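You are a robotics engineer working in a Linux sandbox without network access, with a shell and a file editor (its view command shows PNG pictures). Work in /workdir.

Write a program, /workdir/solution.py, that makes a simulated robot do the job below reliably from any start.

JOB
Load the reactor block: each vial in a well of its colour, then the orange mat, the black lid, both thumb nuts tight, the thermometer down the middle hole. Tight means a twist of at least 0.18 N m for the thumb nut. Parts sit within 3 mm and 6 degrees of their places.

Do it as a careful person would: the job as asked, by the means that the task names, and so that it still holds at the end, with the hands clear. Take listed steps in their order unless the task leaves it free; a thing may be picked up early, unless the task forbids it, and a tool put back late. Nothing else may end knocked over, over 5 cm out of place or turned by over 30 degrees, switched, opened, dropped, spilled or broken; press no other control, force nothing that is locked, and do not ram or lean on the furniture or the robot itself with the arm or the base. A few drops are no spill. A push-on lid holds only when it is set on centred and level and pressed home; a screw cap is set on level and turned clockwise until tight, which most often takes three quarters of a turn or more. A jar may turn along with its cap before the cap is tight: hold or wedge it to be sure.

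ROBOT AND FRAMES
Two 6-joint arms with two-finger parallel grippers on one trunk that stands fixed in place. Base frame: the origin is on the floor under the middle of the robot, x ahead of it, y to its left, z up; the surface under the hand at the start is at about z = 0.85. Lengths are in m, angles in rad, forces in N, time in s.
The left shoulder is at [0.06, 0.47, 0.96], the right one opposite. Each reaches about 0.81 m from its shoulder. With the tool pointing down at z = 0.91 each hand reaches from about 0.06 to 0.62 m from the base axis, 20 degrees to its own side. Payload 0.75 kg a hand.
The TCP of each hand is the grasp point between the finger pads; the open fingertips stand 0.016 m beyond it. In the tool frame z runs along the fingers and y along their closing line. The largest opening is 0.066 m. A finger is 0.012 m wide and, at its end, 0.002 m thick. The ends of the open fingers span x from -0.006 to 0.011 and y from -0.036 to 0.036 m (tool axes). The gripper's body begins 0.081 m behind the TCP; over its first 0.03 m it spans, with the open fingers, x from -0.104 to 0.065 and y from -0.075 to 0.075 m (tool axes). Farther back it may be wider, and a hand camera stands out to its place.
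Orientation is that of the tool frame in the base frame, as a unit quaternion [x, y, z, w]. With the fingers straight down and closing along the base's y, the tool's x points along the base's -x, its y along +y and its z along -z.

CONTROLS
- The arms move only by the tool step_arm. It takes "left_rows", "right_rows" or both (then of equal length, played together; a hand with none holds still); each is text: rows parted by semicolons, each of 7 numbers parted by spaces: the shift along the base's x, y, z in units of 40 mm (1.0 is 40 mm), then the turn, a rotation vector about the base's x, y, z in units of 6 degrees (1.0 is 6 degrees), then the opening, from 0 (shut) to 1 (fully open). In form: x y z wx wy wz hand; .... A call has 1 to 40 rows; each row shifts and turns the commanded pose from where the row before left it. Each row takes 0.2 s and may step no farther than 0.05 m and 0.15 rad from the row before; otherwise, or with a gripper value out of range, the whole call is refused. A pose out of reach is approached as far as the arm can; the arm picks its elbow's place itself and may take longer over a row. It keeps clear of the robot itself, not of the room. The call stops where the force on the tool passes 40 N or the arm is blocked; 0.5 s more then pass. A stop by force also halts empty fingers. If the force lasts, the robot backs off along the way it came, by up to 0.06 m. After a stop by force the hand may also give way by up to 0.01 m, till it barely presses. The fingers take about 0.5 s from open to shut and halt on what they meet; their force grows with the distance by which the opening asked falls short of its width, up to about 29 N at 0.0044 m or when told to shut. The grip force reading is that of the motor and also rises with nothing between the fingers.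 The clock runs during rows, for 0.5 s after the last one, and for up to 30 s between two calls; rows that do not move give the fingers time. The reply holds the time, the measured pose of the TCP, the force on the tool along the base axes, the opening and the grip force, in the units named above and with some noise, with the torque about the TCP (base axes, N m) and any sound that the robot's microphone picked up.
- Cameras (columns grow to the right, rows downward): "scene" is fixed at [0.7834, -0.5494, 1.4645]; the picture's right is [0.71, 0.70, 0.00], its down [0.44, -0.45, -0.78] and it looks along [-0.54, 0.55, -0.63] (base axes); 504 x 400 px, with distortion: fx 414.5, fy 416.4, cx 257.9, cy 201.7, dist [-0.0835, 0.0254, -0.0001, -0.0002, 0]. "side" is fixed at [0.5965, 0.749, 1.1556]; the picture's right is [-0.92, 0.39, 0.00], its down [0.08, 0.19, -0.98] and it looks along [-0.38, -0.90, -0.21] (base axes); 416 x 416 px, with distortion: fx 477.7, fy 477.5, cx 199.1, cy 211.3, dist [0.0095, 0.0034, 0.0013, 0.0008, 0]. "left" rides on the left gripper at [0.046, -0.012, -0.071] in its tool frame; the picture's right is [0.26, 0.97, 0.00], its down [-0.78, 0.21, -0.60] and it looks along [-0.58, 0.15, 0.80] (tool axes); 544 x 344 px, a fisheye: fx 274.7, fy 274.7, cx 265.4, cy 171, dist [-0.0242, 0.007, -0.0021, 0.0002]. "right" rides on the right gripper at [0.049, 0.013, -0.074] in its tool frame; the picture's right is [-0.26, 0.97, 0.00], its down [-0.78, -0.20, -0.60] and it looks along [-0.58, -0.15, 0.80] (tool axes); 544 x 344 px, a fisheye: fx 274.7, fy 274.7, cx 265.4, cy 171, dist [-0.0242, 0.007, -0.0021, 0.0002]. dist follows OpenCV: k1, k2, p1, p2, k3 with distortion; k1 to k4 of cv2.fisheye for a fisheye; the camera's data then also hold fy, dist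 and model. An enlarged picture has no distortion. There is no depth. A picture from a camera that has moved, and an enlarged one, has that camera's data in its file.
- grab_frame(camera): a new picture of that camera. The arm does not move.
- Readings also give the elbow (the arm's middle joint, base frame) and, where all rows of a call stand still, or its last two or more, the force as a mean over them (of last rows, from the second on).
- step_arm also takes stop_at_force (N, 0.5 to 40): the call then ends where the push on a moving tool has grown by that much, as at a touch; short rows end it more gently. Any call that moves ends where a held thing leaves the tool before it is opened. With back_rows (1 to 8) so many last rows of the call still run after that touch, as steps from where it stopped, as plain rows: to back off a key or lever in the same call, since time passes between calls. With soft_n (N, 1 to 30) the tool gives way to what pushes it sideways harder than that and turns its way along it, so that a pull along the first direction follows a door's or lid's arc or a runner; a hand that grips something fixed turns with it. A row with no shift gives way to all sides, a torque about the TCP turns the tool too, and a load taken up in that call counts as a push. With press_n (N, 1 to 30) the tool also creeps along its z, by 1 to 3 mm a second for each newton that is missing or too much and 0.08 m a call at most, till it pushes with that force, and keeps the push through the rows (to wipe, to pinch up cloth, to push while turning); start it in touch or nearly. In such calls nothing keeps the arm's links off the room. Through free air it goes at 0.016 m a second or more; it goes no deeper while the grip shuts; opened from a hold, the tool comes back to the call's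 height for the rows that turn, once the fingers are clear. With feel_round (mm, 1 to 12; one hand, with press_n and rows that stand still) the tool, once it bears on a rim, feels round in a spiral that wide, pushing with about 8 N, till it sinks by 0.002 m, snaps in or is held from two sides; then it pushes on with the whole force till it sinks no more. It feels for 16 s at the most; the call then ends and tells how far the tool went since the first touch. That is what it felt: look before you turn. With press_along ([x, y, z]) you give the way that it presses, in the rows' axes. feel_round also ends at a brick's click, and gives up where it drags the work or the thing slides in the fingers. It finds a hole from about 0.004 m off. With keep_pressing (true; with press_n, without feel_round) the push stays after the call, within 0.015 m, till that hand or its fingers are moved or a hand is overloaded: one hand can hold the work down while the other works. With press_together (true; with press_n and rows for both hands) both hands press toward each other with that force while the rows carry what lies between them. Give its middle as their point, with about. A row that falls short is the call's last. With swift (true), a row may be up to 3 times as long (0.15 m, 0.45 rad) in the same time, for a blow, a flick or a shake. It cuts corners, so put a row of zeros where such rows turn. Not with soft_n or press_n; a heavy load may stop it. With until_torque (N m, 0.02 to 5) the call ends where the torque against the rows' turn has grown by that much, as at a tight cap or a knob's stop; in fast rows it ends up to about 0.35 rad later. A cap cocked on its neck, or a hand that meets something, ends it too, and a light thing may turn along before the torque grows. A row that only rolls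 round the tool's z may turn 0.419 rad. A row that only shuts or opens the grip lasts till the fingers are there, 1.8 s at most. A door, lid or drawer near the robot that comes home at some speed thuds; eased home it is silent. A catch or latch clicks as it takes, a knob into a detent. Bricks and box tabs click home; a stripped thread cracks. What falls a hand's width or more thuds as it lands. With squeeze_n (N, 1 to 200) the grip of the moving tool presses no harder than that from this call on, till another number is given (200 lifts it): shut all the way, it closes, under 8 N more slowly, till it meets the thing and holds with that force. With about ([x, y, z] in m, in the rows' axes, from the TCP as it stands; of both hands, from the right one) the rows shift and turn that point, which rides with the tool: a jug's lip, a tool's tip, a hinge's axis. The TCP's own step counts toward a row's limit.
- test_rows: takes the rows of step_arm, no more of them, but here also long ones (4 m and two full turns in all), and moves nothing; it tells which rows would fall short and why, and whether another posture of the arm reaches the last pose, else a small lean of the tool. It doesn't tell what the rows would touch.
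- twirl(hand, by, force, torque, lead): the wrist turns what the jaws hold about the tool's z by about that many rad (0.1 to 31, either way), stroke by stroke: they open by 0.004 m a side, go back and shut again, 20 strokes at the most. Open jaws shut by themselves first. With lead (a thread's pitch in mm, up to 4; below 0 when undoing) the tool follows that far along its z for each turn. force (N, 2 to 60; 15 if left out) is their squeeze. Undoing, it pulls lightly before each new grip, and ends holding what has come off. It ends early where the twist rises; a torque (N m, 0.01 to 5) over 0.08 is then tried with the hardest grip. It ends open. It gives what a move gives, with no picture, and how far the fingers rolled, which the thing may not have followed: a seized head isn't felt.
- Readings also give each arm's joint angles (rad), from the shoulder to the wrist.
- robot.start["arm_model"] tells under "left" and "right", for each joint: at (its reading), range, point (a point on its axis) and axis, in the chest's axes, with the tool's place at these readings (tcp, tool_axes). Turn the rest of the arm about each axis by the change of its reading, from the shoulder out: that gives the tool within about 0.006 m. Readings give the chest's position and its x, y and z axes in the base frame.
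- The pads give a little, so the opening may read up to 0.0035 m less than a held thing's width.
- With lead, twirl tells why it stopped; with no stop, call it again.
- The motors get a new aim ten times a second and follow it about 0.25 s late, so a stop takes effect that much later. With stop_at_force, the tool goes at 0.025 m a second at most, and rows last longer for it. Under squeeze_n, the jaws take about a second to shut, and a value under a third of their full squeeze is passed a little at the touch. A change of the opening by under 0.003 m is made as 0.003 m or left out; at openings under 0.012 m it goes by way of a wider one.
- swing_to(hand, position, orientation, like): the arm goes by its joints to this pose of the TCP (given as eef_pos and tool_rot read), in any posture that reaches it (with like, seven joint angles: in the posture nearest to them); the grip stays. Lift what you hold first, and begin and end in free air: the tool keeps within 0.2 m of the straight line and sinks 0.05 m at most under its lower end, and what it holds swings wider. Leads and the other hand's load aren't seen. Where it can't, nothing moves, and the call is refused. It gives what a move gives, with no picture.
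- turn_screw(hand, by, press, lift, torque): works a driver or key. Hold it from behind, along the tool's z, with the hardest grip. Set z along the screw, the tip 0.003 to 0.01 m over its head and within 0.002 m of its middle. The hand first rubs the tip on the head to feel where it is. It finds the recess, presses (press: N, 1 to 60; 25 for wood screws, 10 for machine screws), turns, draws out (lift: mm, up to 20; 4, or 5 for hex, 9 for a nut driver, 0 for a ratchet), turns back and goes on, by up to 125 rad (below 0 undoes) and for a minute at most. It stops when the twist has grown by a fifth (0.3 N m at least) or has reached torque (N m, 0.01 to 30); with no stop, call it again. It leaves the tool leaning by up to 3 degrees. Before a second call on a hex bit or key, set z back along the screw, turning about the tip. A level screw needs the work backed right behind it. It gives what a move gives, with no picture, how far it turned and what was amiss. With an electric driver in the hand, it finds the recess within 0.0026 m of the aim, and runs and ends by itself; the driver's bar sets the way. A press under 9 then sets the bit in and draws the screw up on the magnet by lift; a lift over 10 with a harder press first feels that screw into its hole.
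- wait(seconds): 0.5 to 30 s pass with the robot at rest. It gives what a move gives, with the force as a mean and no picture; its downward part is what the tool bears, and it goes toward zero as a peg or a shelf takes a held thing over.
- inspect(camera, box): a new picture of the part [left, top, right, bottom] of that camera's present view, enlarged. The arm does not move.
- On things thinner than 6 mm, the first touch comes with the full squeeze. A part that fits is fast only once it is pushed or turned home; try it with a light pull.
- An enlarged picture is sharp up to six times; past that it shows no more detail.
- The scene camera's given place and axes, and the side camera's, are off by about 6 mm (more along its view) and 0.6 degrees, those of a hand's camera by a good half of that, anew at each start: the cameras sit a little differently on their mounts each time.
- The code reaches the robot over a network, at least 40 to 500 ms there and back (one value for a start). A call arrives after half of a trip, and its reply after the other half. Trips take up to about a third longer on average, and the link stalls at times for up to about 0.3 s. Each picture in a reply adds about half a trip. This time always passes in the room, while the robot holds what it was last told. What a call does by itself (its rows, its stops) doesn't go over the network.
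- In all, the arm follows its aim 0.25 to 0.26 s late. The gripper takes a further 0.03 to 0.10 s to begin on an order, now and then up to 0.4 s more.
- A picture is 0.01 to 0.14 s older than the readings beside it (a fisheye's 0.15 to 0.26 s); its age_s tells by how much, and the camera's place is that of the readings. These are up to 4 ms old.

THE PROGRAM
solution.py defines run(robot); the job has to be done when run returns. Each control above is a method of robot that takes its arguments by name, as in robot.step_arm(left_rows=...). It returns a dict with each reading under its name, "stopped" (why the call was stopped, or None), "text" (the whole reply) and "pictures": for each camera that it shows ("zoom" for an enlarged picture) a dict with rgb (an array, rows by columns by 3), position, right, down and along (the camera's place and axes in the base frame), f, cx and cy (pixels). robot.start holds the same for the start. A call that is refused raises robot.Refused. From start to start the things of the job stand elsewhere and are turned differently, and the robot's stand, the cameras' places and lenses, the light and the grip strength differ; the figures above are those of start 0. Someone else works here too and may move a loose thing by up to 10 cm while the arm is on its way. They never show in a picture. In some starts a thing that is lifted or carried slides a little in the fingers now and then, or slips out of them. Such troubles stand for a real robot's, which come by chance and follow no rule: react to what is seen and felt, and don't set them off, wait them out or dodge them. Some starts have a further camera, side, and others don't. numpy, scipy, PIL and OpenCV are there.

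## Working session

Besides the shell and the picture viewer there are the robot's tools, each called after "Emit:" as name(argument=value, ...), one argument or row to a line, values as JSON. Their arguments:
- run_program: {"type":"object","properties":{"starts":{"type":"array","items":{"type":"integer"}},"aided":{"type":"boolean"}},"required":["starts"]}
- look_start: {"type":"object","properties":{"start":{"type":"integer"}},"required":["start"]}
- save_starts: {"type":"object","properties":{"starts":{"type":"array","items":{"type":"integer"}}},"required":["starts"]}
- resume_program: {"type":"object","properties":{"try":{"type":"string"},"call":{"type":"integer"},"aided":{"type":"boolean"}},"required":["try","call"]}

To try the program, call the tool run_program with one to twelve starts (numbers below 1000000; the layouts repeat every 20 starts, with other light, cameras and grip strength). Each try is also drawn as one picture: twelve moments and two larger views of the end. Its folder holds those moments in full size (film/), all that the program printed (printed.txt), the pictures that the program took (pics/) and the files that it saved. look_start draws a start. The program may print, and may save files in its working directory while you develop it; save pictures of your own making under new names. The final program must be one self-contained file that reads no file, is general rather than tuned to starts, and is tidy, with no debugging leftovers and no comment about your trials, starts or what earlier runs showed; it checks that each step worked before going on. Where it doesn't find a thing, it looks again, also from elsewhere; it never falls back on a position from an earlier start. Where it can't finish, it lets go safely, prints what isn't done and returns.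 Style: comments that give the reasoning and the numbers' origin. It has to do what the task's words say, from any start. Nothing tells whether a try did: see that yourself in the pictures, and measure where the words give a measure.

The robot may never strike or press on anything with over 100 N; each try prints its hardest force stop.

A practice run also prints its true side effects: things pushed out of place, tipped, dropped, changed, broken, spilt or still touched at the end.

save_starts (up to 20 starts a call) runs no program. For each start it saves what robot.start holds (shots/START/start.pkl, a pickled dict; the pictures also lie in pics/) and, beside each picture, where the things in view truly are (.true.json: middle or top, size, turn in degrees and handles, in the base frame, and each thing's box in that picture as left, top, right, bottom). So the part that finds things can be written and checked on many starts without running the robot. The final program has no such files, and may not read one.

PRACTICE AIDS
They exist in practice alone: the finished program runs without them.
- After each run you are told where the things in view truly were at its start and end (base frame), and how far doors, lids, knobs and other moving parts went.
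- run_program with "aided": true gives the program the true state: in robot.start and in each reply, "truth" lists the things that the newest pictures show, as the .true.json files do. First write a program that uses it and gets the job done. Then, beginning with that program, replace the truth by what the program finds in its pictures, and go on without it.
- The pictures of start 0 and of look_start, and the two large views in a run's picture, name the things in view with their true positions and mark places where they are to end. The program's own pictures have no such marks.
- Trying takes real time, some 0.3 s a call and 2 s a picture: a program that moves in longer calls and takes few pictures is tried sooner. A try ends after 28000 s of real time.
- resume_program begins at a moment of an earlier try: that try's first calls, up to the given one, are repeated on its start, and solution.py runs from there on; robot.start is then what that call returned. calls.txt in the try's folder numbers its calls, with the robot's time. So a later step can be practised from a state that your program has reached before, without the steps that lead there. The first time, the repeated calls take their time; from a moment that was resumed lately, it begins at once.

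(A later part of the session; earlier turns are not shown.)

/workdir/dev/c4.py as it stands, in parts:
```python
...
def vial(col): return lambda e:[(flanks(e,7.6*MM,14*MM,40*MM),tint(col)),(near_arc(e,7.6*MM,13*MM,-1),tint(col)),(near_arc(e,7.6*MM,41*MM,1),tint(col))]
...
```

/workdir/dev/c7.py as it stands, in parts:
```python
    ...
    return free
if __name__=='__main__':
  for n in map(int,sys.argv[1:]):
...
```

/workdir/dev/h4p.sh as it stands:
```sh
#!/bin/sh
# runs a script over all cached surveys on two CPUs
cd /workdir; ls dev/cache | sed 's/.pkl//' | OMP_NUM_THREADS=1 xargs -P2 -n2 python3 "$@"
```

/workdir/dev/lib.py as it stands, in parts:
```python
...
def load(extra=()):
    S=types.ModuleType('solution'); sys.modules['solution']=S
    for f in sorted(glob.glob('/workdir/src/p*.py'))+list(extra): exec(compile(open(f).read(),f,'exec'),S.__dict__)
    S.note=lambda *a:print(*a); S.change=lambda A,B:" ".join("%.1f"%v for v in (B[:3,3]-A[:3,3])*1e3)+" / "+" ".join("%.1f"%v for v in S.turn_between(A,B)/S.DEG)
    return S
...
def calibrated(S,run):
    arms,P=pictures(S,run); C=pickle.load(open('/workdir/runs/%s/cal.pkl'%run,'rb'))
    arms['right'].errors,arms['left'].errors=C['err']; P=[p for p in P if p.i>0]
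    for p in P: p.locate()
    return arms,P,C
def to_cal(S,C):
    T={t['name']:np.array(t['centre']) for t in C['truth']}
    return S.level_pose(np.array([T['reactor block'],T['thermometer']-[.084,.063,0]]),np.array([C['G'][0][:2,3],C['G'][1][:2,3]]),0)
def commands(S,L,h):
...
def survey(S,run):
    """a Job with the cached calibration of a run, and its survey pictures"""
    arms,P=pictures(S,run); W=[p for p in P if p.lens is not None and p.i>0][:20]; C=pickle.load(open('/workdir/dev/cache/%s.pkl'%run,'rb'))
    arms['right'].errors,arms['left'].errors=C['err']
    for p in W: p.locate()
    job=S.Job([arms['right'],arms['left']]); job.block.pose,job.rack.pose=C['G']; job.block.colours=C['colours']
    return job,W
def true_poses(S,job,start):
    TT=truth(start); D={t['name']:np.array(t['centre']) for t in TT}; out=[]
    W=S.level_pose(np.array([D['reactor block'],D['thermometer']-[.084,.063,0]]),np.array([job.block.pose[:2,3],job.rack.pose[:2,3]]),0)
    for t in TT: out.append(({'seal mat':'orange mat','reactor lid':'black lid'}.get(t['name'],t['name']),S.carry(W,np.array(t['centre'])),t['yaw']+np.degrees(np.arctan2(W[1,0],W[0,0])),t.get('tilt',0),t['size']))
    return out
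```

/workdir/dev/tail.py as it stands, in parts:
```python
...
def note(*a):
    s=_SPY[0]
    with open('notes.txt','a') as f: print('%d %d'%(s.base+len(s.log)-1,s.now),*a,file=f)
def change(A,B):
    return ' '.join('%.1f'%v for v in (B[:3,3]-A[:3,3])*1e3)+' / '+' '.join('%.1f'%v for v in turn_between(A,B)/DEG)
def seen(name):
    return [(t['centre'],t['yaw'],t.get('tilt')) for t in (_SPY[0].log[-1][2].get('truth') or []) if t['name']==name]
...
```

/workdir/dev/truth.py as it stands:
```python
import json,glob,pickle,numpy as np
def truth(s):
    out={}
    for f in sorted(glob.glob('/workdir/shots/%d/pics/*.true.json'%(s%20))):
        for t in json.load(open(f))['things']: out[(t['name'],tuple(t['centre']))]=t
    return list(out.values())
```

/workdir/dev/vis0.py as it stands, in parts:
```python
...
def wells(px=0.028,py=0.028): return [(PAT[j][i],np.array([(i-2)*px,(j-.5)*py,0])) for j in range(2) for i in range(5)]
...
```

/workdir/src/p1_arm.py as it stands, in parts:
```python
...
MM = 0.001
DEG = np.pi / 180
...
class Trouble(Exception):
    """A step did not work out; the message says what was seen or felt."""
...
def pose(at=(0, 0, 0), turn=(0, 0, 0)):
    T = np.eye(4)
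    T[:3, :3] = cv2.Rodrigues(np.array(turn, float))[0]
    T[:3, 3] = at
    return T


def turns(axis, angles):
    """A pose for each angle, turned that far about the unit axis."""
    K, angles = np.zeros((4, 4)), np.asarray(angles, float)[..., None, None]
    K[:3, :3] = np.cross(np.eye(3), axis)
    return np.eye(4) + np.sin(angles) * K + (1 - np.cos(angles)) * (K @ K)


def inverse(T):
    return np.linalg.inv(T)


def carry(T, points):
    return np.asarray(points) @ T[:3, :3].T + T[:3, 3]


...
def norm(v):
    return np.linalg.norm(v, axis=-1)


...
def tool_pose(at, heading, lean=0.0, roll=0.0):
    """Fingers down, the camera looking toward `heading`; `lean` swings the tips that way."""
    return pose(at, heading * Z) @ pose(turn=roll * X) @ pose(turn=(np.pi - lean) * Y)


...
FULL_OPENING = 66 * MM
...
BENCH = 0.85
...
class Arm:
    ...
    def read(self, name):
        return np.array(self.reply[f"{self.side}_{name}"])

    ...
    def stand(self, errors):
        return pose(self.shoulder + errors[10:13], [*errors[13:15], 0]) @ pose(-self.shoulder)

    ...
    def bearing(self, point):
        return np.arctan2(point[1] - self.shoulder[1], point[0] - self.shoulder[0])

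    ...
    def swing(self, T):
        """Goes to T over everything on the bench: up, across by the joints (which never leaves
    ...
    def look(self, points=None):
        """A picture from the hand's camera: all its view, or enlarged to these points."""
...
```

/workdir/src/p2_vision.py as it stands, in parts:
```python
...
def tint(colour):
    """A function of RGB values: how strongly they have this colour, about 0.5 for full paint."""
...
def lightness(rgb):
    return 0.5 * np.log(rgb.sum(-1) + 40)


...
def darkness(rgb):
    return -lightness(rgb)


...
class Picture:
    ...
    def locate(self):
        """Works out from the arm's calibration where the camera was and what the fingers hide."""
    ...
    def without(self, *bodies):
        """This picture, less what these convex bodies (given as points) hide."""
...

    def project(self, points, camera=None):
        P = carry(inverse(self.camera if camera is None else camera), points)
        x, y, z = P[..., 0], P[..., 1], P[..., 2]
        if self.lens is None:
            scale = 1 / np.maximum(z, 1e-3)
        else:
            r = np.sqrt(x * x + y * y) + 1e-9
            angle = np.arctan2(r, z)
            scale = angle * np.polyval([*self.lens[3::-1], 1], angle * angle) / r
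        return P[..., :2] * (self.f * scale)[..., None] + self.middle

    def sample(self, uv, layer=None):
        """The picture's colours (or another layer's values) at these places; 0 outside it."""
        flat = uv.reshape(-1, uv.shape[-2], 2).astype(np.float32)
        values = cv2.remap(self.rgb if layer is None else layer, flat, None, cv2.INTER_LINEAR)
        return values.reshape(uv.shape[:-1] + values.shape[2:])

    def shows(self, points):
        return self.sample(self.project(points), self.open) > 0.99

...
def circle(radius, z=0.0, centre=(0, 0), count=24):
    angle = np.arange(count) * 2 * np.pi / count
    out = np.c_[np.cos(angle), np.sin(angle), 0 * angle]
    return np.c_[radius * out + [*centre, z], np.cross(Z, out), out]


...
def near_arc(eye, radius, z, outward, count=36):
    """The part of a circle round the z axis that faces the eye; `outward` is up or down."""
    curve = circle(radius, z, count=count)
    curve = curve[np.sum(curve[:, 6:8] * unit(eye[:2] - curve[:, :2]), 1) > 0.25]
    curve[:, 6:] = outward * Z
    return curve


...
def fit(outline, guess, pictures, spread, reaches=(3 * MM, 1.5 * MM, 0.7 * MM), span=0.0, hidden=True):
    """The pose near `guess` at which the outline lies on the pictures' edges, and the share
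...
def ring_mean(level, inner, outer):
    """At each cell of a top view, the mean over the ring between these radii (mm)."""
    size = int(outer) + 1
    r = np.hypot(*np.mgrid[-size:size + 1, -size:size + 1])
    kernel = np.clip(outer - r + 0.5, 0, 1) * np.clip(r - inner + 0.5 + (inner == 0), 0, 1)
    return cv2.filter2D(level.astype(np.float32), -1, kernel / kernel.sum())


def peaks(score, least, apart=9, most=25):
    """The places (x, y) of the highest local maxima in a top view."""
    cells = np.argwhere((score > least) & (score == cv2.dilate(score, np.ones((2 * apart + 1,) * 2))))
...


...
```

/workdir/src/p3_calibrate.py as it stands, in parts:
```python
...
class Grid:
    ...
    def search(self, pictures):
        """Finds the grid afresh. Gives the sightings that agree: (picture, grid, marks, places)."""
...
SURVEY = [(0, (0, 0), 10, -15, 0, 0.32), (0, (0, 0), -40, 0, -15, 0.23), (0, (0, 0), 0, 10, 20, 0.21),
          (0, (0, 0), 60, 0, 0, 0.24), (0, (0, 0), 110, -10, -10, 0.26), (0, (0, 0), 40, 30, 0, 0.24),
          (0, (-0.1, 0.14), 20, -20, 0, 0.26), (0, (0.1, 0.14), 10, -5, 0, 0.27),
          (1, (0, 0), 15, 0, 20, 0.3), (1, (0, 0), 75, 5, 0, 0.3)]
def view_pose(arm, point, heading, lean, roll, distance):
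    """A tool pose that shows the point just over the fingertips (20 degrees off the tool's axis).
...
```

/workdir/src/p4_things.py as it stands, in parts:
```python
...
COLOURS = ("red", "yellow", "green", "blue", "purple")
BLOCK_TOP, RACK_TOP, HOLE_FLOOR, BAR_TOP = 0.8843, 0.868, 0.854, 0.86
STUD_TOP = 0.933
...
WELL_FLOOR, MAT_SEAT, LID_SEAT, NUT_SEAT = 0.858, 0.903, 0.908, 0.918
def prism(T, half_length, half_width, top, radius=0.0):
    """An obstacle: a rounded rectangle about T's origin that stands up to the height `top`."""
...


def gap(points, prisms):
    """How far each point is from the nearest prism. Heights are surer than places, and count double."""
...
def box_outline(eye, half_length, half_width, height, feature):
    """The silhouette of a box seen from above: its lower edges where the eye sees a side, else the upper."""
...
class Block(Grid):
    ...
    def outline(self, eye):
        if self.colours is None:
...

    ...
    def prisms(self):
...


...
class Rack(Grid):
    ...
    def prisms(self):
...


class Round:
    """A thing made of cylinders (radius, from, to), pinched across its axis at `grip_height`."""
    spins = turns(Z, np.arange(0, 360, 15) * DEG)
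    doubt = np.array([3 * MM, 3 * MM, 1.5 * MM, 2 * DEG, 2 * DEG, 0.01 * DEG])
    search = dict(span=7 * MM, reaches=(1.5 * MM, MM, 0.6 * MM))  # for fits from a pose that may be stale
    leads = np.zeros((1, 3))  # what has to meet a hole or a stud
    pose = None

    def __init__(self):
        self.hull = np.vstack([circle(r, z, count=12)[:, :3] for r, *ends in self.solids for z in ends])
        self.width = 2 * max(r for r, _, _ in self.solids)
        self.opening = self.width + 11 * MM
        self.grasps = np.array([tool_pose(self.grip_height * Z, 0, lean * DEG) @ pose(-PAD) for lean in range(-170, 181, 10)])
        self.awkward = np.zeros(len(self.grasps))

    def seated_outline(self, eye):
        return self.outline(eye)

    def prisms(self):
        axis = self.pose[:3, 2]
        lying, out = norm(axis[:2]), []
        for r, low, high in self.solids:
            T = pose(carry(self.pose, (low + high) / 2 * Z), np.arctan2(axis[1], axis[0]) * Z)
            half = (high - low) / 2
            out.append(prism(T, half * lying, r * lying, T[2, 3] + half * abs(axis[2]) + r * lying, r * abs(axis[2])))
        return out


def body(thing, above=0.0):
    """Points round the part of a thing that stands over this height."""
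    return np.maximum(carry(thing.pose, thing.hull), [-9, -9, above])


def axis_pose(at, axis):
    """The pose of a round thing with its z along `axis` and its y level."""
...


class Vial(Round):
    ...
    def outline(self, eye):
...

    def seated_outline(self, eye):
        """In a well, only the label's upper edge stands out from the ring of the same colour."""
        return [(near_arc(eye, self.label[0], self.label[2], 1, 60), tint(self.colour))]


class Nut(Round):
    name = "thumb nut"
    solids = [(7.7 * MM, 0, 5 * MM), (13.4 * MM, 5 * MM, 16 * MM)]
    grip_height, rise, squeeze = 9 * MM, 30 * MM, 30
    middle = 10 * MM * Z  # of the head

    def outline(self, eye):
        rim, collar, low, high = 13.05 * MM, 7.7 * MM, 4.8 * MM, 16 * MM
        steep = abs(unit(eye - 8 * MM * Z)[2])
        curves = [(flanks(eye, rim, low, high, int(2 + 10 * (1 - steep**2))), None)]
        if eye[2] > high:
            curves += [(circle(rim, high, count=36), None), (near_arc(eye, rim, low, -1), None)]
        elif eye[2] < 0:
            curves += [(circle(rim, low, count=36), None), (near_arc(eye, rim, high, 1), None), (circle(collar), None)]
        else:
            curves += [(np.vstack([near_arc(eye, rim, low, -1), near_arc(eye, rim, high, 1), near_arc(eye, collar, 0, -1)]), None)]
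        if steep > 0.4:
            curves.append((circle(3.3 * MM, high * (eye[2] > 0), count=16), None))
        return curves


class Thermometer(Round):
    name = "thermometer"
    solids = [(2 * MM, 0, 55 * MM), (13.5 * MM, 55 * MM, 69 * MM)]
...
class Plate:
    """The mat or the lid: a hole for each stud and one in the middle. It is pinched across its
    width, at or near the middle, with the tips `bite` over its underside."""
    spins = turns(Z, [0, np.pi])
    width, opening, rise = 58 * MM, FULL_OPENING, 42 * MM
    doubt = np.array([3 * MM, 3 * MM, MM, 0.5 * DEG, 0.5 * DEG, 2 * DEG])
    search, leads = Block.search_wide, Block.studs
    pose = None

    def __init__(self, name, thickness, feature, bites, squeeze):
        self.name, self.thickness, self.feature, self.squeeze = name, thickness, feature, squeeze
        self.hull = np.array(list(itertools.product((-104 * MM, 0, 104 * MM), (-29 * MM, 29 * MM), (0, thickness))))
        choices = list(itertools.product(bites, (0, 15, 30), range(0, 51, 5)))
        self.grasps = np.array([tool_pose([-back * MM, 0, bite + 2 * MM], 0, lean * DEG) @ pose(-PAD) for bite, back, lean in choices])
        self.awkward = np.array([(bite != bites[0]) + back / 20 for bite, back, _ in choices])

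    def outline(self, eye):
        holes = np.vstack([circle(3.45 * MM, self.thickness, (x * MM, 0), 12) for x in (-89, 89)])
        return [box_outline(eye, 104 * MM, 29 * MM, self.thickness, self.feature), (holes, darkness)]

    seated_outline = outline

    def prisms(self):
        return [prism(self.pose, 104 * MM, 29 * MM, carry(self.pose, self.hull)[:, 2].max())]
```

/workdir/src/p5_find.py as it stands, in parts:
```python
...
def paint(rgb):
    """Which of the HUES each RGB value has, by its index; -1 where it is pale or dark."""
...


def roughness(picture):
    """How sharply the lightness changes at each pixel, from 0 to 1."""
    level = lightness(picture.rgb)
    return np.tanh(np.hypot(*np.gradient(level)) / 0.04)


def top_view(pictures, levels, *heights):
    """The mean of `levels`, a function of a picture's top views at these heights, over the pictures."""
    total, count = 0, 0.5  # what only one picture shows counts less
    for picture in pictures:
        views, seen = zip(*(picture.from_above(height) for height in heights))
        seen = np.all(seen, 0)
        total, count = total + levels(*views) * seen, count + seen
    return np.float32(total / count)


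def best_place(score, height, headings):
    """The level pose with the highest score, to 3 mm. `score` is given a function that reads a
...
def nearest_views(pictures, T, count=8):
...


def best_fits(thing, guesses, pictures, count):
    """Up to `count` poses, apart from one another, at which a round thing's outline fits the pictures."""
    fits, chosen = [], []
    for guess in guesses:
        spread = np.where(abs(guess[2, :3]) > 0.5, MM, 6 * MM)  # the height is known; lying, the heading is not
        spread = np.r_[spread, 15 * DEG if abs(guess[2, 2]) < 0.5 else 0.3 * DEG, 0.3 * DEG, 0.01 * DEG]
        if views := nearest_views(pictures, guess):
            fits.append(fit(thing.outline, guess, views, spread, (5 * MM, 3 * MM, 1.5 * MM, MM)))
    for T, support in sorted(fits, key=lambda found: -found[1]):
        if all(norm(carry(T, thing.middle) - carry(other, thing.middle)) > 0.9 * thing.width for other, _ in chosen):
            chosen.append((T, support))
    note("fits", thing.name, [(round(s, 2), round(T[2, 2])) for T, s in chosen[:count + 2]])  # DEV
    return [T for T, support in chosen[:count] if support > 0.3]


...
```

```bash
cd /workdir
python3 - <<'EOF'
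s=open('/workdir/src/p5_find.py').read()
a=s.index('def roughness(picture)'); b=s.index('def top_view')
s=s[:a]+'''def roughness(rgb):
    """How sharply the lightness changes at each pixel, from 0 to 1."""
    return np.tanh(np.hypot(*np.gradient(lightness(rgb))) / 0.02)


'''+s[b:]
s=s[:s.index('def best_fits')]+'''def best_fit(thing, guesses, pictures):
    """Of several ways that a round thing may lie, the one whose outline fits best: (support, pose)."""
    fits = [fit(thing.outline, guess, pictures, thing.doubt_at(guess, 6 * MM, 15 * DEG), (5 * MM, 3 * MM, 1.5 * MM, MM))
            for guess in guesses]
    return max(((support, T) for T, support in fits), key=lambda found: found[0])


class Bench:
    """What is known of the bench and the things on it."""

    def __init__(self, arms):
        self.arms, self.working = arms, None
        self.block, self.rack = Block(), Rack()
        self.vials = [Vial(colour) for colour in COLOURS * 2]
        self.mat = Plate("orange mat", MAT_SEAT, 5 * MM, tint("orange"), (-2 * MM, 1.2 * MM), 20)
        self.lid = Plate("black lid", LID_SEAT, 10 * MM, darkness, (3 * MM,), 30)
        self.nuts, self.thermometer = [Nut(), Nut()], Thermometer()
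        self.things = [*self.vials, self.mat, self.lid, *self.nuts, self.thermometer]
        self.bars = []  # that the mat and the lid lay on
        self.placed = []  # what is on the block, in order

    def loose(self, things):
        return [thing for thing in things if thing not in self.placed and all(arm.load is not thing for arm in self.arms)]

    def cover(self):
        """The block, or the topmost plate on it."""
        return next((plate for plate in (self.lid, self.mat) if plate in self.placed), self.block)

    def move_block(self, move):
        for thing in (self.block, *self.placed):
            thing.pose = move @ thing.pose

    def obstacles(self, *but):
        things = [p for thing in self.things if thing not in but and thing.pose is not None for p in thing.prisms()]
        return [prism(np.eye(4), 9, 9, BENCH), *self.block.prisms(), *self.rack.prisms(), *self.bars, *things]

    def clutter(self):
        """Other lab ware stands behind the rack and far to its left: tubes, boxes, a tall pipette stand."""
        return [prism(self.rack.pose @ pose([x, y, 0]), 0.5, half_width, top)
                for x, y, half_width, top in ((0.67, 0, 1, 0.985), (0.66, 0.6, 0.5, 2), (0, 0.87, 0.5, 0.92))]

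    def floor(self, spot, thing):
        """The height on which a small thing stands at a spot."""
        if thing in self.vials and norm(carry(self.rack.pose, self.rack.marks)[:, :2] - spot).min() < 6 * MM:
            return HOLE_FLOOR
        plates = [plate for plate in self.loose([self.mat, self.lid]) if plate.pose is not None]
        flats = [flat.prisms()[0] for flat in (self.rack, *plates)]
        return max([BENCH] + [flat[-1] for flat in flats if gap(np.r_[spot, 0], [flat]) < 0])

    # ---- looking

    def use(self, arm):
        """Only one arm is over the bench at a time; the other waits beside its shoulder."""
        for other in self.arms:
            if other is not arm and self.working is not arm:
                other.swing(tool_pose([0.22, 0.52 * np.sign(other.shoulder[1]), 1.08], 0))
        self.working = arm

    def tour(self, number):
        """Takes pictures of the whole bench with both arms. Each tour looks from other places."""
        grids, pictures, turn = (self.block, self.rack), [], 25 * np.sin(2 * number)
        for k, arm in sorted(enumerate(self.arms), key=lambda item: item[1] is not self.working):
            self.use(arm)
            for other, shift, heading, lean, roll, distance in SURVEY:
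                grid, mirror = grids[(k + other) % 2], 1 - 2 * k
                middle = [0.42, 0.13 if grid is self.rack else -0.13, grid.height] if grid.pose is None else grid.pose[:3, 3]
                T = view_pose(arm, np.add(middle, [*shift, 0]), mirror * (heading + turn) * DEG, lean * DEG, mirror * roll * DEG, distance)
                if T is not None and not arm.load:
                    arm.opening = FULL_OPENING
                    arm.swing(T)
                    pictures.append(arm.look())
                for grid in grids:
                    if grid.pose is None:
                        grid.search(pictures[-1:])
        return pictures

    def close_ups(self, thing, middle):
        """Two enlarged pictures of a small thing, from both sides of the nearest free arm."""
        arm = min(self.arms, key=lambda arm: norm(arm.shoulder - middle) + (arm.load is not None))
        others = [body(vial) for vial in self.vials if vial.pose is not None and vial is not thing]
        self.use(arm)
        pictures = []
        for turn in (-50 * DEG, 50 * DEG):
            if (T := view_pose(arm, middle, arm.bearing(middle) + turn, 10 * DEG, 0, 0.17)) is not None:
                arm.swing(T)
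                picture = arm.look(middle + (thing.length / 2 + 12 * MM) * np.r_[np.eye(3), -np.eye(3)])
                pictures.append(picture.without(*(points for points in others if picture.hides(points, middle))))
        return pictures

    # ---- finding

    def spots(self, score, least, floor, thing):
        """The best places in a top view where the thing can rest at about this height, with that height."""
        found = [np.r_[spot, self.floor(spot, thing)] for spot in peaks(score, least, most=80)]
        return [spot for spot in found if abs(spot[2] - floor) < 6 * MM and gap(spot, [self.block.prisms()[0], *self.clutter()]) > 0
                and carry(inverse(self.rack.pose), spot)[0] > -0.175][:4]  # the bench's front edge

    def find_block(self, pictures):
        """Finds the block again: by the plate on it, or else by the colours in and round its wells."""
        top = self.cover()
        if top is self.block:
            colours = np.arange(len(COLOURS))[:, None, None]
            views = [ring_mean(view, 0, 13) for view in top_view(pictures, lambda view: paint(view) == colours, BLOCK_TOP)]
            guess = best_place(lambda at: sum(at(views[COLOURS.index(c)], mark).clip(0, 0.2) for c, mark in zip(top.colours, top.marks)),
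                               BLOCK_TOP, np.arange(0, 360, 4) * DEG)
            guesses = [top.pose, guess]
        else:
            guesses = [top.pose, self.plate_place(top, pictures, top.seat)]
        for guess in guesses:
            move = guess @ inverse(top.pose)
            hiding = [carry(move, body(thing, top.pose[2, 3])) for thing in self.placed if thing.prisms()[-1][-1] > top.prisms()[0][-1] + MM]
            views = [picture.without(*hiding) for picture in nearest_views(pictures, guess)]
            T, support = fit(top.outline, guess, views, [5 * MM, 5 * MM, MM, 0.2 * DEG, 0.2 * DEG, 3 * DEG], **Block.search_wide)
            note("find block", round(support, 2), change(top.pose, T))  # DEV
            if support > 0.6:
                return self.move_block((T if T[:3, 0] @ top.pose[:3, 0] > 0 else T @ turns(Z, np.pi)) @ inverse(top.pose))
        raise Trouble("the block is nowhere to be seen")

    @staticmethod
    def plate_place(plate, pictures, height):
        view = cv2.blur(top_view(pictures, plate.feature, height + plate.thickness), (3, 3))
        edge = box_outline(Z, 104 * MM, 29 * MM, 0, None)[0][::3]
        return best_place(lambda at: sum((at(view, p[:3] - 6 * MM * p[6:]) - at(view, p[:3] + 6 * MM * p[6:])).clip(0, 0.2) for p in edge),
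                          height, np.arange(0, 180, 4) * DEG)

    def find_plate(self, plate, pictures):
        for height in BAR_TOP, BLOCK_TOP, plate.seat, STUD_TOP:  # the last three, if it has slipped on its way
            guess = self.plate_place(plate, pictures, height)
            T, support = fit(plate.outline, guess, nearest_views(pictures, guess), [5 * MM] * 3 + [2 * DEG] * 3, **plate.search)
            note("plate", plate.name, round(support, 2), change(guess, T))  # DEV
            if support > 0.6:
                plate.pose = T
                return

    def settle_on(self, things, suggestions, pictures):
        """Gives like things their poses, from the best of the suggestions (lists of poses at one spot).
        Only a standing vial is plain from afar; for the rest, close-ups tell which way up it is."""
        kind = things[0]
        fits = [best_fit(kind, guesses, views) for guesses in suggestions if (views := nearest_views(pictures, guesses[0]))]
        fits = sorted((found for found in fits if found[0] > 0.4), key=lambda found: -found[0])
        note("fits", kind.name, [(round(float(s), 2), round(T[2, 2])) for s, T in fits[:4]])  # DEV
        things, taken = list(things), []
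        for support, T in fits[:6]:
            middle = carry(T, kind.middle)
            if not things or any(norm(middle - other) < 0.9 * kind.width for other in taken):
                continue
            if kind not in self.vials or T[2, 2] < 0.5 or support < 0.55:
                views = self.close_ups(things[0], middle)
                guesses = kind.resting_poses(np.r_[middle[:2], self.floor(middle[:2], kind)])
                support, T = best_fit(kind, guesses, views) if views else (0, T)
                T = kind.right_way(T, views)
                note("close", kind.name, round(support, 2), round(T[2, 2]), carry(T, kind.middle).round(3))  # DEV
            if support >= 0.55:
                things.pop(0).pose = T
                taken.append(carry(T, kind.middle))

    def find_vials(self, pictures):
        colours, floors = np.arange(len(COLOURS))[:, None, None], (BENCH + 2 * MM, RACK_TOP)
        # Seen from above, the label covers the axis between these heights.
        standing = [top_view(pictures, lambda low, high: (paint(low) == colours) & (paint(high) == colours),
                             floor + 11 * MM, floor + 24 * MM) for floor in floors]
        lying = [top_view(pictures, lambda view: paint(view) == colours, floor + 9 * MM) for floor in floors]
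        for k, colour in enumerate(COLOURS):
            vials, suggestions = [vial for vial in self.loose(self.vials) if vial.colour == colour], []
            for floor, upright, flat in zip(floors, standing, lying) if vials else ():
                for spot in self.spots(ring_mean(upright[k], 0, 7) - ring_mean(upright[k], 14, 20), 0.1, floor, vials[0]):
                    suggestions.append(vials[0].resting_poses(spot)[:1])
                for spot in self.spots(ring_mean(flat[k], 0, 13) - ring_mean(flat[k], 20, 26), 0.35, floor, vials[0]):
                    suggestions.append(vials[0].resting_poses(spot)[1:])
            if vials:
                self.settle_on(vials, suggestions, pictures)

    def find_nuts(self, pictures):
        """A nut mirrors what is round it, so it is told by its dark hole or, on its side, by its glints."""
        def hole(rgb):
            return np.tanh((ring_mean(darkness(rgb), 0, 2.5) - ring_mean(darkness(rgb), 4.5, 7)) / 0.15)

        nuts, suggestions = self.loose(self.nuts), []
        known = [body(thing) for thing in (*self.vials, self.thermometer) if thing.pose is not None]
        pictures = [picture.without(*known) for picture in pictures]
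        for floor in BENCH, RACK_TOP:
            holes = top_view(pictures, hole, floor + 15 * MM)
            glints = ring_mean(top_view(pictures, roughness, floor + 13 * MM), 0, 10)
            suggestions += [nuts[0].resting_poses(spot)[:2] for spot in self.spots(holes, 0.15, floor, nuts[0])]
            suggestions += [nuts[0].resting_poses(spot)[2:] for spot in self.spots(glints, 0.6, floor, nuts[0])]
        self.settle_on(nuts, suggestions, pictures)

    def find_thermometer(self, pictures):
        thing, guess = self.thermometer, self.rack.pose @ pose(self.rack.tube + 2 * MM * Z)
        thing.drawn = False
        T, support = fit(thing.outline, guess, nearest_views(pictures, guess), thing.doubt_at(guess, 2 * MM, DEG))
        note("thermometer", round(support, 2), change(guess, T))  # DEV
        if support > 0.5:
            thing.pose = T

    def take_stock(self, pictures):
        """Finds all that is not yet on the block, as if it had never been seen."""
        for thing in self.loose(self.things):
            thing.pose = None
        for plate in self.loose([self.mat, self.lid]):
            self.find_plate(plate, pictures)
            if plate.pose is not None and len(self.bars) < 4 and abs(plate.pose[2, 3] - BAR_TOP) < 4 * MM:
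                self.bars += [prism(plate.pose @ pose(x * X), 6 * MM, 40 * MM, BAR_TOP) for x in (-55 * MM, 55 * MM)]
        for things, find in ([self.thermometer], self.find_thermometer), (self.vials, self.find_vials), (self.nuts, self.find_nuts):
            if self.loose(things):
                find(pictures)
'''
open('/workdir/src/p5_find.py','w').write(s)

s=open('/workdir/src/p4_things.py').read()
s=s.replace('''        self.opening = self.width + 11 * MM
''','''        self.length, self.opening = self.solids[-1][2], self.width + 11 * MM
''')
s=s.replace('''    doubt = np.array([3 * MM, 3 * MM, 1.5 * MM, 2 * DEG, 2 * DEG, 0.01 * DEG])
''','''    spin_doubt = 0.01 * DEG  # its turn about its axis neither shows nor matters
''')
s=s.replace('''    def seated_outline(self, eye):
        return self.outline(eye)

''','''    def seated_outline(self, eye):
        return self.outline(eye)

    def doubt_at(self, T, aside=3 * MM, heading=4 * DEG):
        """How far off it may be where it rests, in its own axes. What it rests on fixes its height and tilt."""
        if abs(T[2, 2]) > 0.7:
            return np.array([aside, aside, 1.5 * MM, DEG, DEG, self.spin_doubt])
        return np.array([1.5 * MM, aside, aside, heading, 2 * DEG, self.spin_doubt])

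    def lying_poses(self, spot, half_turns):
        """Poses on its side, 30 degrees apart, with its middle over a spot."""
        headings = np.arange(0, 180 * half_turns, 30) * DEG
        return [axis_pose(spot + self.width / 2 * Z, [np.cos(h), np.sin(h), 0]) @ pose(-self.middle) for h in headings]

    def right_way(self, T, pictures):
        return T

''')
s=s.replace('''        return [(near_arc(eye, self.label[0], self.label[2], 1, 60), tint(self.colour))]
''','''        return [(near_arc(eye, self.label[0], self.label[2], 1, 60), tint(self.colour))]

    def resting_poses(self, spot):
        return [pose(spot), *self.lying_poses(spot, 1)]

    def right_way(self, T, pictures):
        """A lying label looks the same from both ends. At the base, 13 mm of glinting glass stand beyond it."""
        if T[2, 2] > 0.5:
            return T
        glass, other = MM * np.mgrid[0:1, -5:5:21j, 0:9:37j].reshape(3, -1).T, T @ pose(2 * self.middle, np.pi * Y)
        glints = [sum(np.sum(p.sample(p.project(points), roughness(p.rgb)) * p.shows(points)) for p in pictures)
                  for points in (carry(T, glass), carry(other, glass))]
        note("glints", np.round(glints))  # DEV
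        return T if glints[0] > glints[1] else other
''')
s=s.replace('''            curves.append((circle(3.3 * MM, high * (eye[2] > 0), count=16), None))
        return curves
''','''            curves.append((circle(3.3 * MM, high * (eye[2] > 0), count=16), None))
        return curves

    def resting_poses(self, spot):
        return [pose(spot), pose(spot + self.length * Z, np.pi * X), *self.lying_poses(spot, 2)]
''')
s=s.replace('''    doubt = np.array([3 * MM, 3 * MM, MM, 0.5 * DEG, 0.5 * DEG, 2 * DEG])
''','''    spin_doubt = 2 * DEG
''')
s=s.replace('''    def __init__(self, name, thickness, feature, bites, squeeze):
        self.name, self.thickness, self.feature, self.squeeze = name, thickness, feature, squeeze''','''    def __init__(self, name, seat, thickness, feature, bites, squeeze):
        self.name, self.seat, self.thickness, self.feature, self.squeeze = name, seat, thickness, feature, squeeze''')
s=s.replace('''    seated_outline = outline

''','''    seated_outline = outline

    def doubt_at(self, T):
        return np.array([3 * MM, 3 * MM, MM, 0.5 * DEG, 0.5 * DEG, self.spin_doubt])

''')
open('/workdir/src/p4_things.py','w').write(s)
s=open('/workdir/src/p2_vision.py').read()
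s=s.replace('''    def project(self, points, camera=None):''','''    def hides(self, points, place):
        """Whether a body stands nearer to the eye than a place does, as seen from above."""
        return norm(points[:, :2].mean(0) - self.eye[:2]) < norm(place[:2] - self.eye[:2]) - 5 * MM

    def project(self, points, camera=None):''')
open('/workdir/src/p2_vision.py','w').write(s)
EOF
cat > dev/h4.py <<'EOF'
from lib import *
S=load(); LOG=[]; S.note=lambda *a:LOG.append(' '.join(map(str,a)))
def compare(job,start):
    out=[]; T=true_poses(S,job,start); worst=0
    for nm,c,yaw,tilt,size in T:
        mine=[t for t in job.things if t.name==nm and t.pose is not None]
        if nm in('reactor block',): continue
        d=[S.carry(t.pose,[0,0,size[2]/2])-c for t in mine]
        if not d: out.append('MISSING '+nm); continue
        k=np.argmin(S.norm(np.array(d))); t=mine[k]; tl=np.degrees(np.arccos(np.clip(t.pose[2,2],-1,1)))
        if S.norm(d[k])>.007 or abs(tl-tilt)>10: out.append('BAD %s %s tilt %d/%d'%(nm,(d[k]*1e3).round(),tl,tilt))
        else: worst=max(worst,S.norm(d[k]))
    return out,round(worst*1e3,1)
if __name__=='__main__':
  for run in sys.argv[1:]:
    job,W=survey(S,run); LOG.clear(); t=time.time()
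    Zs=[]
    if run<'011':
        arms,P,C=calibrated(S,run); Zs=[p for p in P if p.lens is None]
        for p in Zs: p.arm.errors=job.arms[p.arm.side=='left'].errors; p.locate()
    def close_ups(thing,middle):
        V=[p for p in Zs if S.norm(p.project(middle[None])[0]-np.array(p.open.shape[::-1])/2)<140][:2]
        others=[S.body(v) for v in job.vials if v.pose is not None and v is not thing]
        LOG.append('ZOOM' if V else 'nozoom')
        return [p.without(*(o for o in others if p.hides(o,middle))) for p in V] or S.nearest_views(W,S.pose(middle))
    job.close_ups=close_ups
    job.take_stock(W)
    print(run,*compare(job,int(run.split('start')[1])),round(time.time()-t)); print('    '+' | '.join(l.replace('fits ','').replace(' vial','') for l in LOG).replace('np.float64',''))
EOF
dev/h4p.sh dev/h4.py 2>&1 | sed 's/plate orange mat \([0-9.]*\) [^|]*|/mat \1/; s/plate black lid \([0-9.]*\) [^|]*|/lid \1/; s/thermometer \([0-9.]*\) [^|]*|/th \1/; s/[()]//g; s/thumb //g'
```

```text
010_start25 [] 3.5 16
    mat 0.93 lid 0.95 th 0.75 red [0.77, 1, 0.75, 1, 0.72, 1] | yellow [0.88, 1, 0.81, 1] | green [0.67, 1, 0.59, 1] | blue [0.79, 1, 0.65, 1, 0.52, 0] | purple [0.75, 1, 0.75, 1] | nut [0.82, 1, 0.79, -1, 0.67, 0, 0.52, 0] | ZOOM | close nut 0.98 1 [ 0.29 -0.08  0.86] | ZOOM | close nut 0.92 -1 [0.45 0.14 0.86]
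010_start26 [] 2.8 16
    mat 0.99 lid 0.99 th 0.83 red [0.94, 1, 0.86, 1] | yellow [0.86, 1, 0.86, 1, 0.49, 0, 0.4, 0] | green [0.74, 1, 0.74, 1] | blue [0.92, 1, 0.84, 1] | purple [0.96, 1, 0.78, 1] | nut [0.88, 1, 0.86, 1, 0.53, 0, 0.5, 0] | ZOOM | close nut 0.96 1 [0.27 0.12 0.86] | ZOOM | close nut 0.95 1 [0.35 0.31 0.86]
010_start20 [] 3.0 19
    mat 0.98 lid 0.98 th 0.86 red [0.89, 1, 0.77, 1] | yellow [0.9, 1, 0.89, 1, 0.48, 0] | green [0.69, 1, 0.67, 1] | blue [0.85, 1, 0.79, 1, 0.69, 1, 0.52, 0] | purple [0.77, 1, 0.73, 1] | nut [0.91, 1, 0.85, 1, 0.54, 0, 0.53, 0] | ZOOM | close nut 0.94 1 [0.35 0.1  0.88] | ZOOM | close nut 0.88 1 [0.35 0.15 0.86]
010_start24 [] 3.1 15
    mat 0.93 lid 0.99 th 0.84 red [0.95, 1, 0.91, 1] | yellow [0.86, 1, 0.83, 1, 0.43, 0, 0.41, 0] | green [0.82, 1, 0.71, 1] | blue [0.81, 1, 0.81, 1, 0.48, 1] | purple [0.79, 1, 0.72, 1] | nut [0.93, 1, 0.87, 1, 0.48, 0, 0.48, 0] | ZOOM | close nut 0.99 1 [ 0.53 -0.06  0.88] | ZOOM | close nut 0.94 1 [0.37 0.1  0.88]
010_start37 [] 3.4 15
    mat 0.99 lid 0.96 th 0.9 red [0.83, 1, 0.83, 1] | yellow [0.92, 1, 0.87, 1] | green [0.66, 1, 0.6, 1] | blue [0.89, 1, 0.84, 1, 0.77, 1] | purple [0.9, 1, 0.9, 1] | nut [0.91, 1, 0.63, 1, 0.55, 0, 0.47, 0] | ZOOM | close nut 0.83 1 [0.35 0.14 0.88] | ZOOM | close nut 0.74 -1 [0.48 0.09 0.86]
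010_start38 [] 2.8 16
    mat 0.99 lid 1.0 th 0.87 red [0.96, 1, 0.93, 1, 0.43, 0] | yellow [0.93, 1, 0.84, 1, 0.41, 0] | green [0.67, 1, 0.62, 1] | blue [0.9, 1, 0.89, 1] | purple [0.81, 1, 0.72, 1] | nut [0.91, 1, 0.9, 1, 0.49, 0, 0.47, 0] | ZOOM | close nut 0.94 1 [0.37 0.02 0.86] | ZOOM | close nut 0.99 1 [0.56 0.01 0.86]
010_start33 ['BAD green vial [  22. -216.    2.] tilt 2/0'] 3.7 19
    mat 0.95 lid 0.95 th 0.84 red [0.93, 1, 0.9, 1] | yellow [0.91, 1, 0.82, 1, 0.72, 1, 0.61, 0] | green [0.69, 1, 0.5, 1] | nozoom | close green 0.51 1 [0.39 0.28 0.88] | blue [0.84, 1, 0.75, 1, 0.52, 0] | purple [0.77, 1, 0.75, 1] | nut [0.91, 1, 0.73, 0, 0.6, 1, 0.55, 0] | ZOOM | close nut 0.91 1 [0.45 0.14 0.88] | ZOOM | close nut 0.87 0 [0.29 0.08 0.86]
010_start34 [] 3.2 19
    mat 0.96 lid 0.96 th 0.87 red [0.89, 1, 0.84, 1] | yellow [0.93, 1, 0.89, 1, 0.47, 0] | green [0.79, 1, 0.73, 1] | blue [0.88, 1, 0.88, 1] | purple [0.84, 1, 0.82, 1] | nut [0.88, 1, 0.83, 1, 0.54, 0, 0.49, 0] | ZOOM | close nut 0.88 1 [ 0.32 -0.06  0.86] | ZOOM | close nut 0.99 1 [0.34 0.01 0.88]
010_start39 [] 4.0 20
    mat 0.97 lid 0.91 th 0.83 red [0.93, 1, 0.92, 1, 0.47, 0, 0.46, 0] | yellow [0.78, 1, 0.75, 1] | green [0.89, 1, 0.89, 1, 0.67, 1] | blue [0.9, 1, 0.89, 1, 0.49, 0] | purple [0.96, 0, 0.83, 1, 0.47, 1] | ZOOM | glints [576. 368.] | close purple 1.0 0 [0.34 0.21 0.86] | nut [0.9, 1, 0.88, 1, 0.56, 0, 0.51, 0] | ZOOM | close nut 0.92 1 [0.43 0.2  0.86] | ZOOM | close nut 0.92 1 [0.48 0.21 0.86]
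011_start57 ['BAD nut [ 0.  1. -4.] tilt 0/180'] 3.5 16
    mat 0.99 lid 0.96 th 0.85 red [0.89, 1, 0.88, 1] | yellow [0.92, 1, 0.8, 1, 0.46, 0] | green [0.59, 1, 0.58, 1] | blue [0.79, 1, 0.77, 1, 0.67, 1] | purple [0.81, 1, 0.77, 1] | nut [0.91, 1, 0.66, 1, 0.48, 0, 0.45, 0] | nozoom | close nut 0.9 1 [0.35 0.14 0.88] | nozoom | close nut 0.64 1 [0.48 0.09 0.86]
018_start40 [] 2.6 18
    mat 0.98 lid 0.97 th 0.87 red [0.96, 1, 0.83, 1] | yellow [0.92, 1, 0.92, 1, 0.49, 0] | green [0.76, 1, 0.76, 1] | blue [0.85, 1, 0.85, 1, 0.82, 1] | purple [0.88, 1, 0.83, 1] | nut [0.9, 1, 0.87, 1, 0.55, 0, 0.53, 0] | nozoom | close nut 0.9 1 [0.35 0.1  0.88] | nozoom | close nut 0.87 1 [0.35 0.15 0.86]
018_start46 [] 3.9 19
    mat 0.99 lid 0.98 th 0.83 red [0.9, 1, 0.84, 1] | yellow [0.84, 1, 0.77, 1, 0.42, 0] | green [0.63, 1, 0.57, 1] | blue [0.86, 1, 0.75, 1] | purple [0.84, 1, 0.6, 1] | nut [0.9, 1, 0.81, 1, 0.5, 0, 0.5, 0] | nozoom | close nut 0.89 1 [0.27 0.12 0.86] | nozoom | close nut 0.83 1 [0.35 0.31 0.86]
018_start58 [] 3.9 19
    mat 0.98 lid 0.96 th 0.89 red [0.9, 1, 0.86, 1, 0.41, 0] | yellow [0.91, 1, 0.76, 1, 0.46, 0] | green [0.69, 1, 0.56, 1] | blue [0.9, 1, 0.86, 1] | purple [0.76, 1, 0.7, 1] | nut [0.89, 1, 0.87, 1, 0.6, 0, 0.54, -1] | nozoom | close nut 0.89 1 [0.36 0.01 0.86] | nozoom | close nut 0.86 1 [0.56 0.01 0.86]
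018_start63 [] 3.1 16
    mat 0.98 lid 0.99 th 0.87 red [0.93, 1, 0.85, 1] | yellow [0.94, 1, 0.93, 1, 0.47, 0, 0.43, 0] | green [0.69, 1, 0.66, 1] | blue [0.89, 1, 0.86, 1, 0.68, 1] | purple [0.82, 1, 0.79, 1] | nut [0.85, 1, 0.8, 1, 0.51, 0, 0.49, 0] | nozoom | close nut 0.85 1 [0.27 0.15 0.86] | nozoom | close nut 0.82 1 [0.32 0.16 0.86]
```

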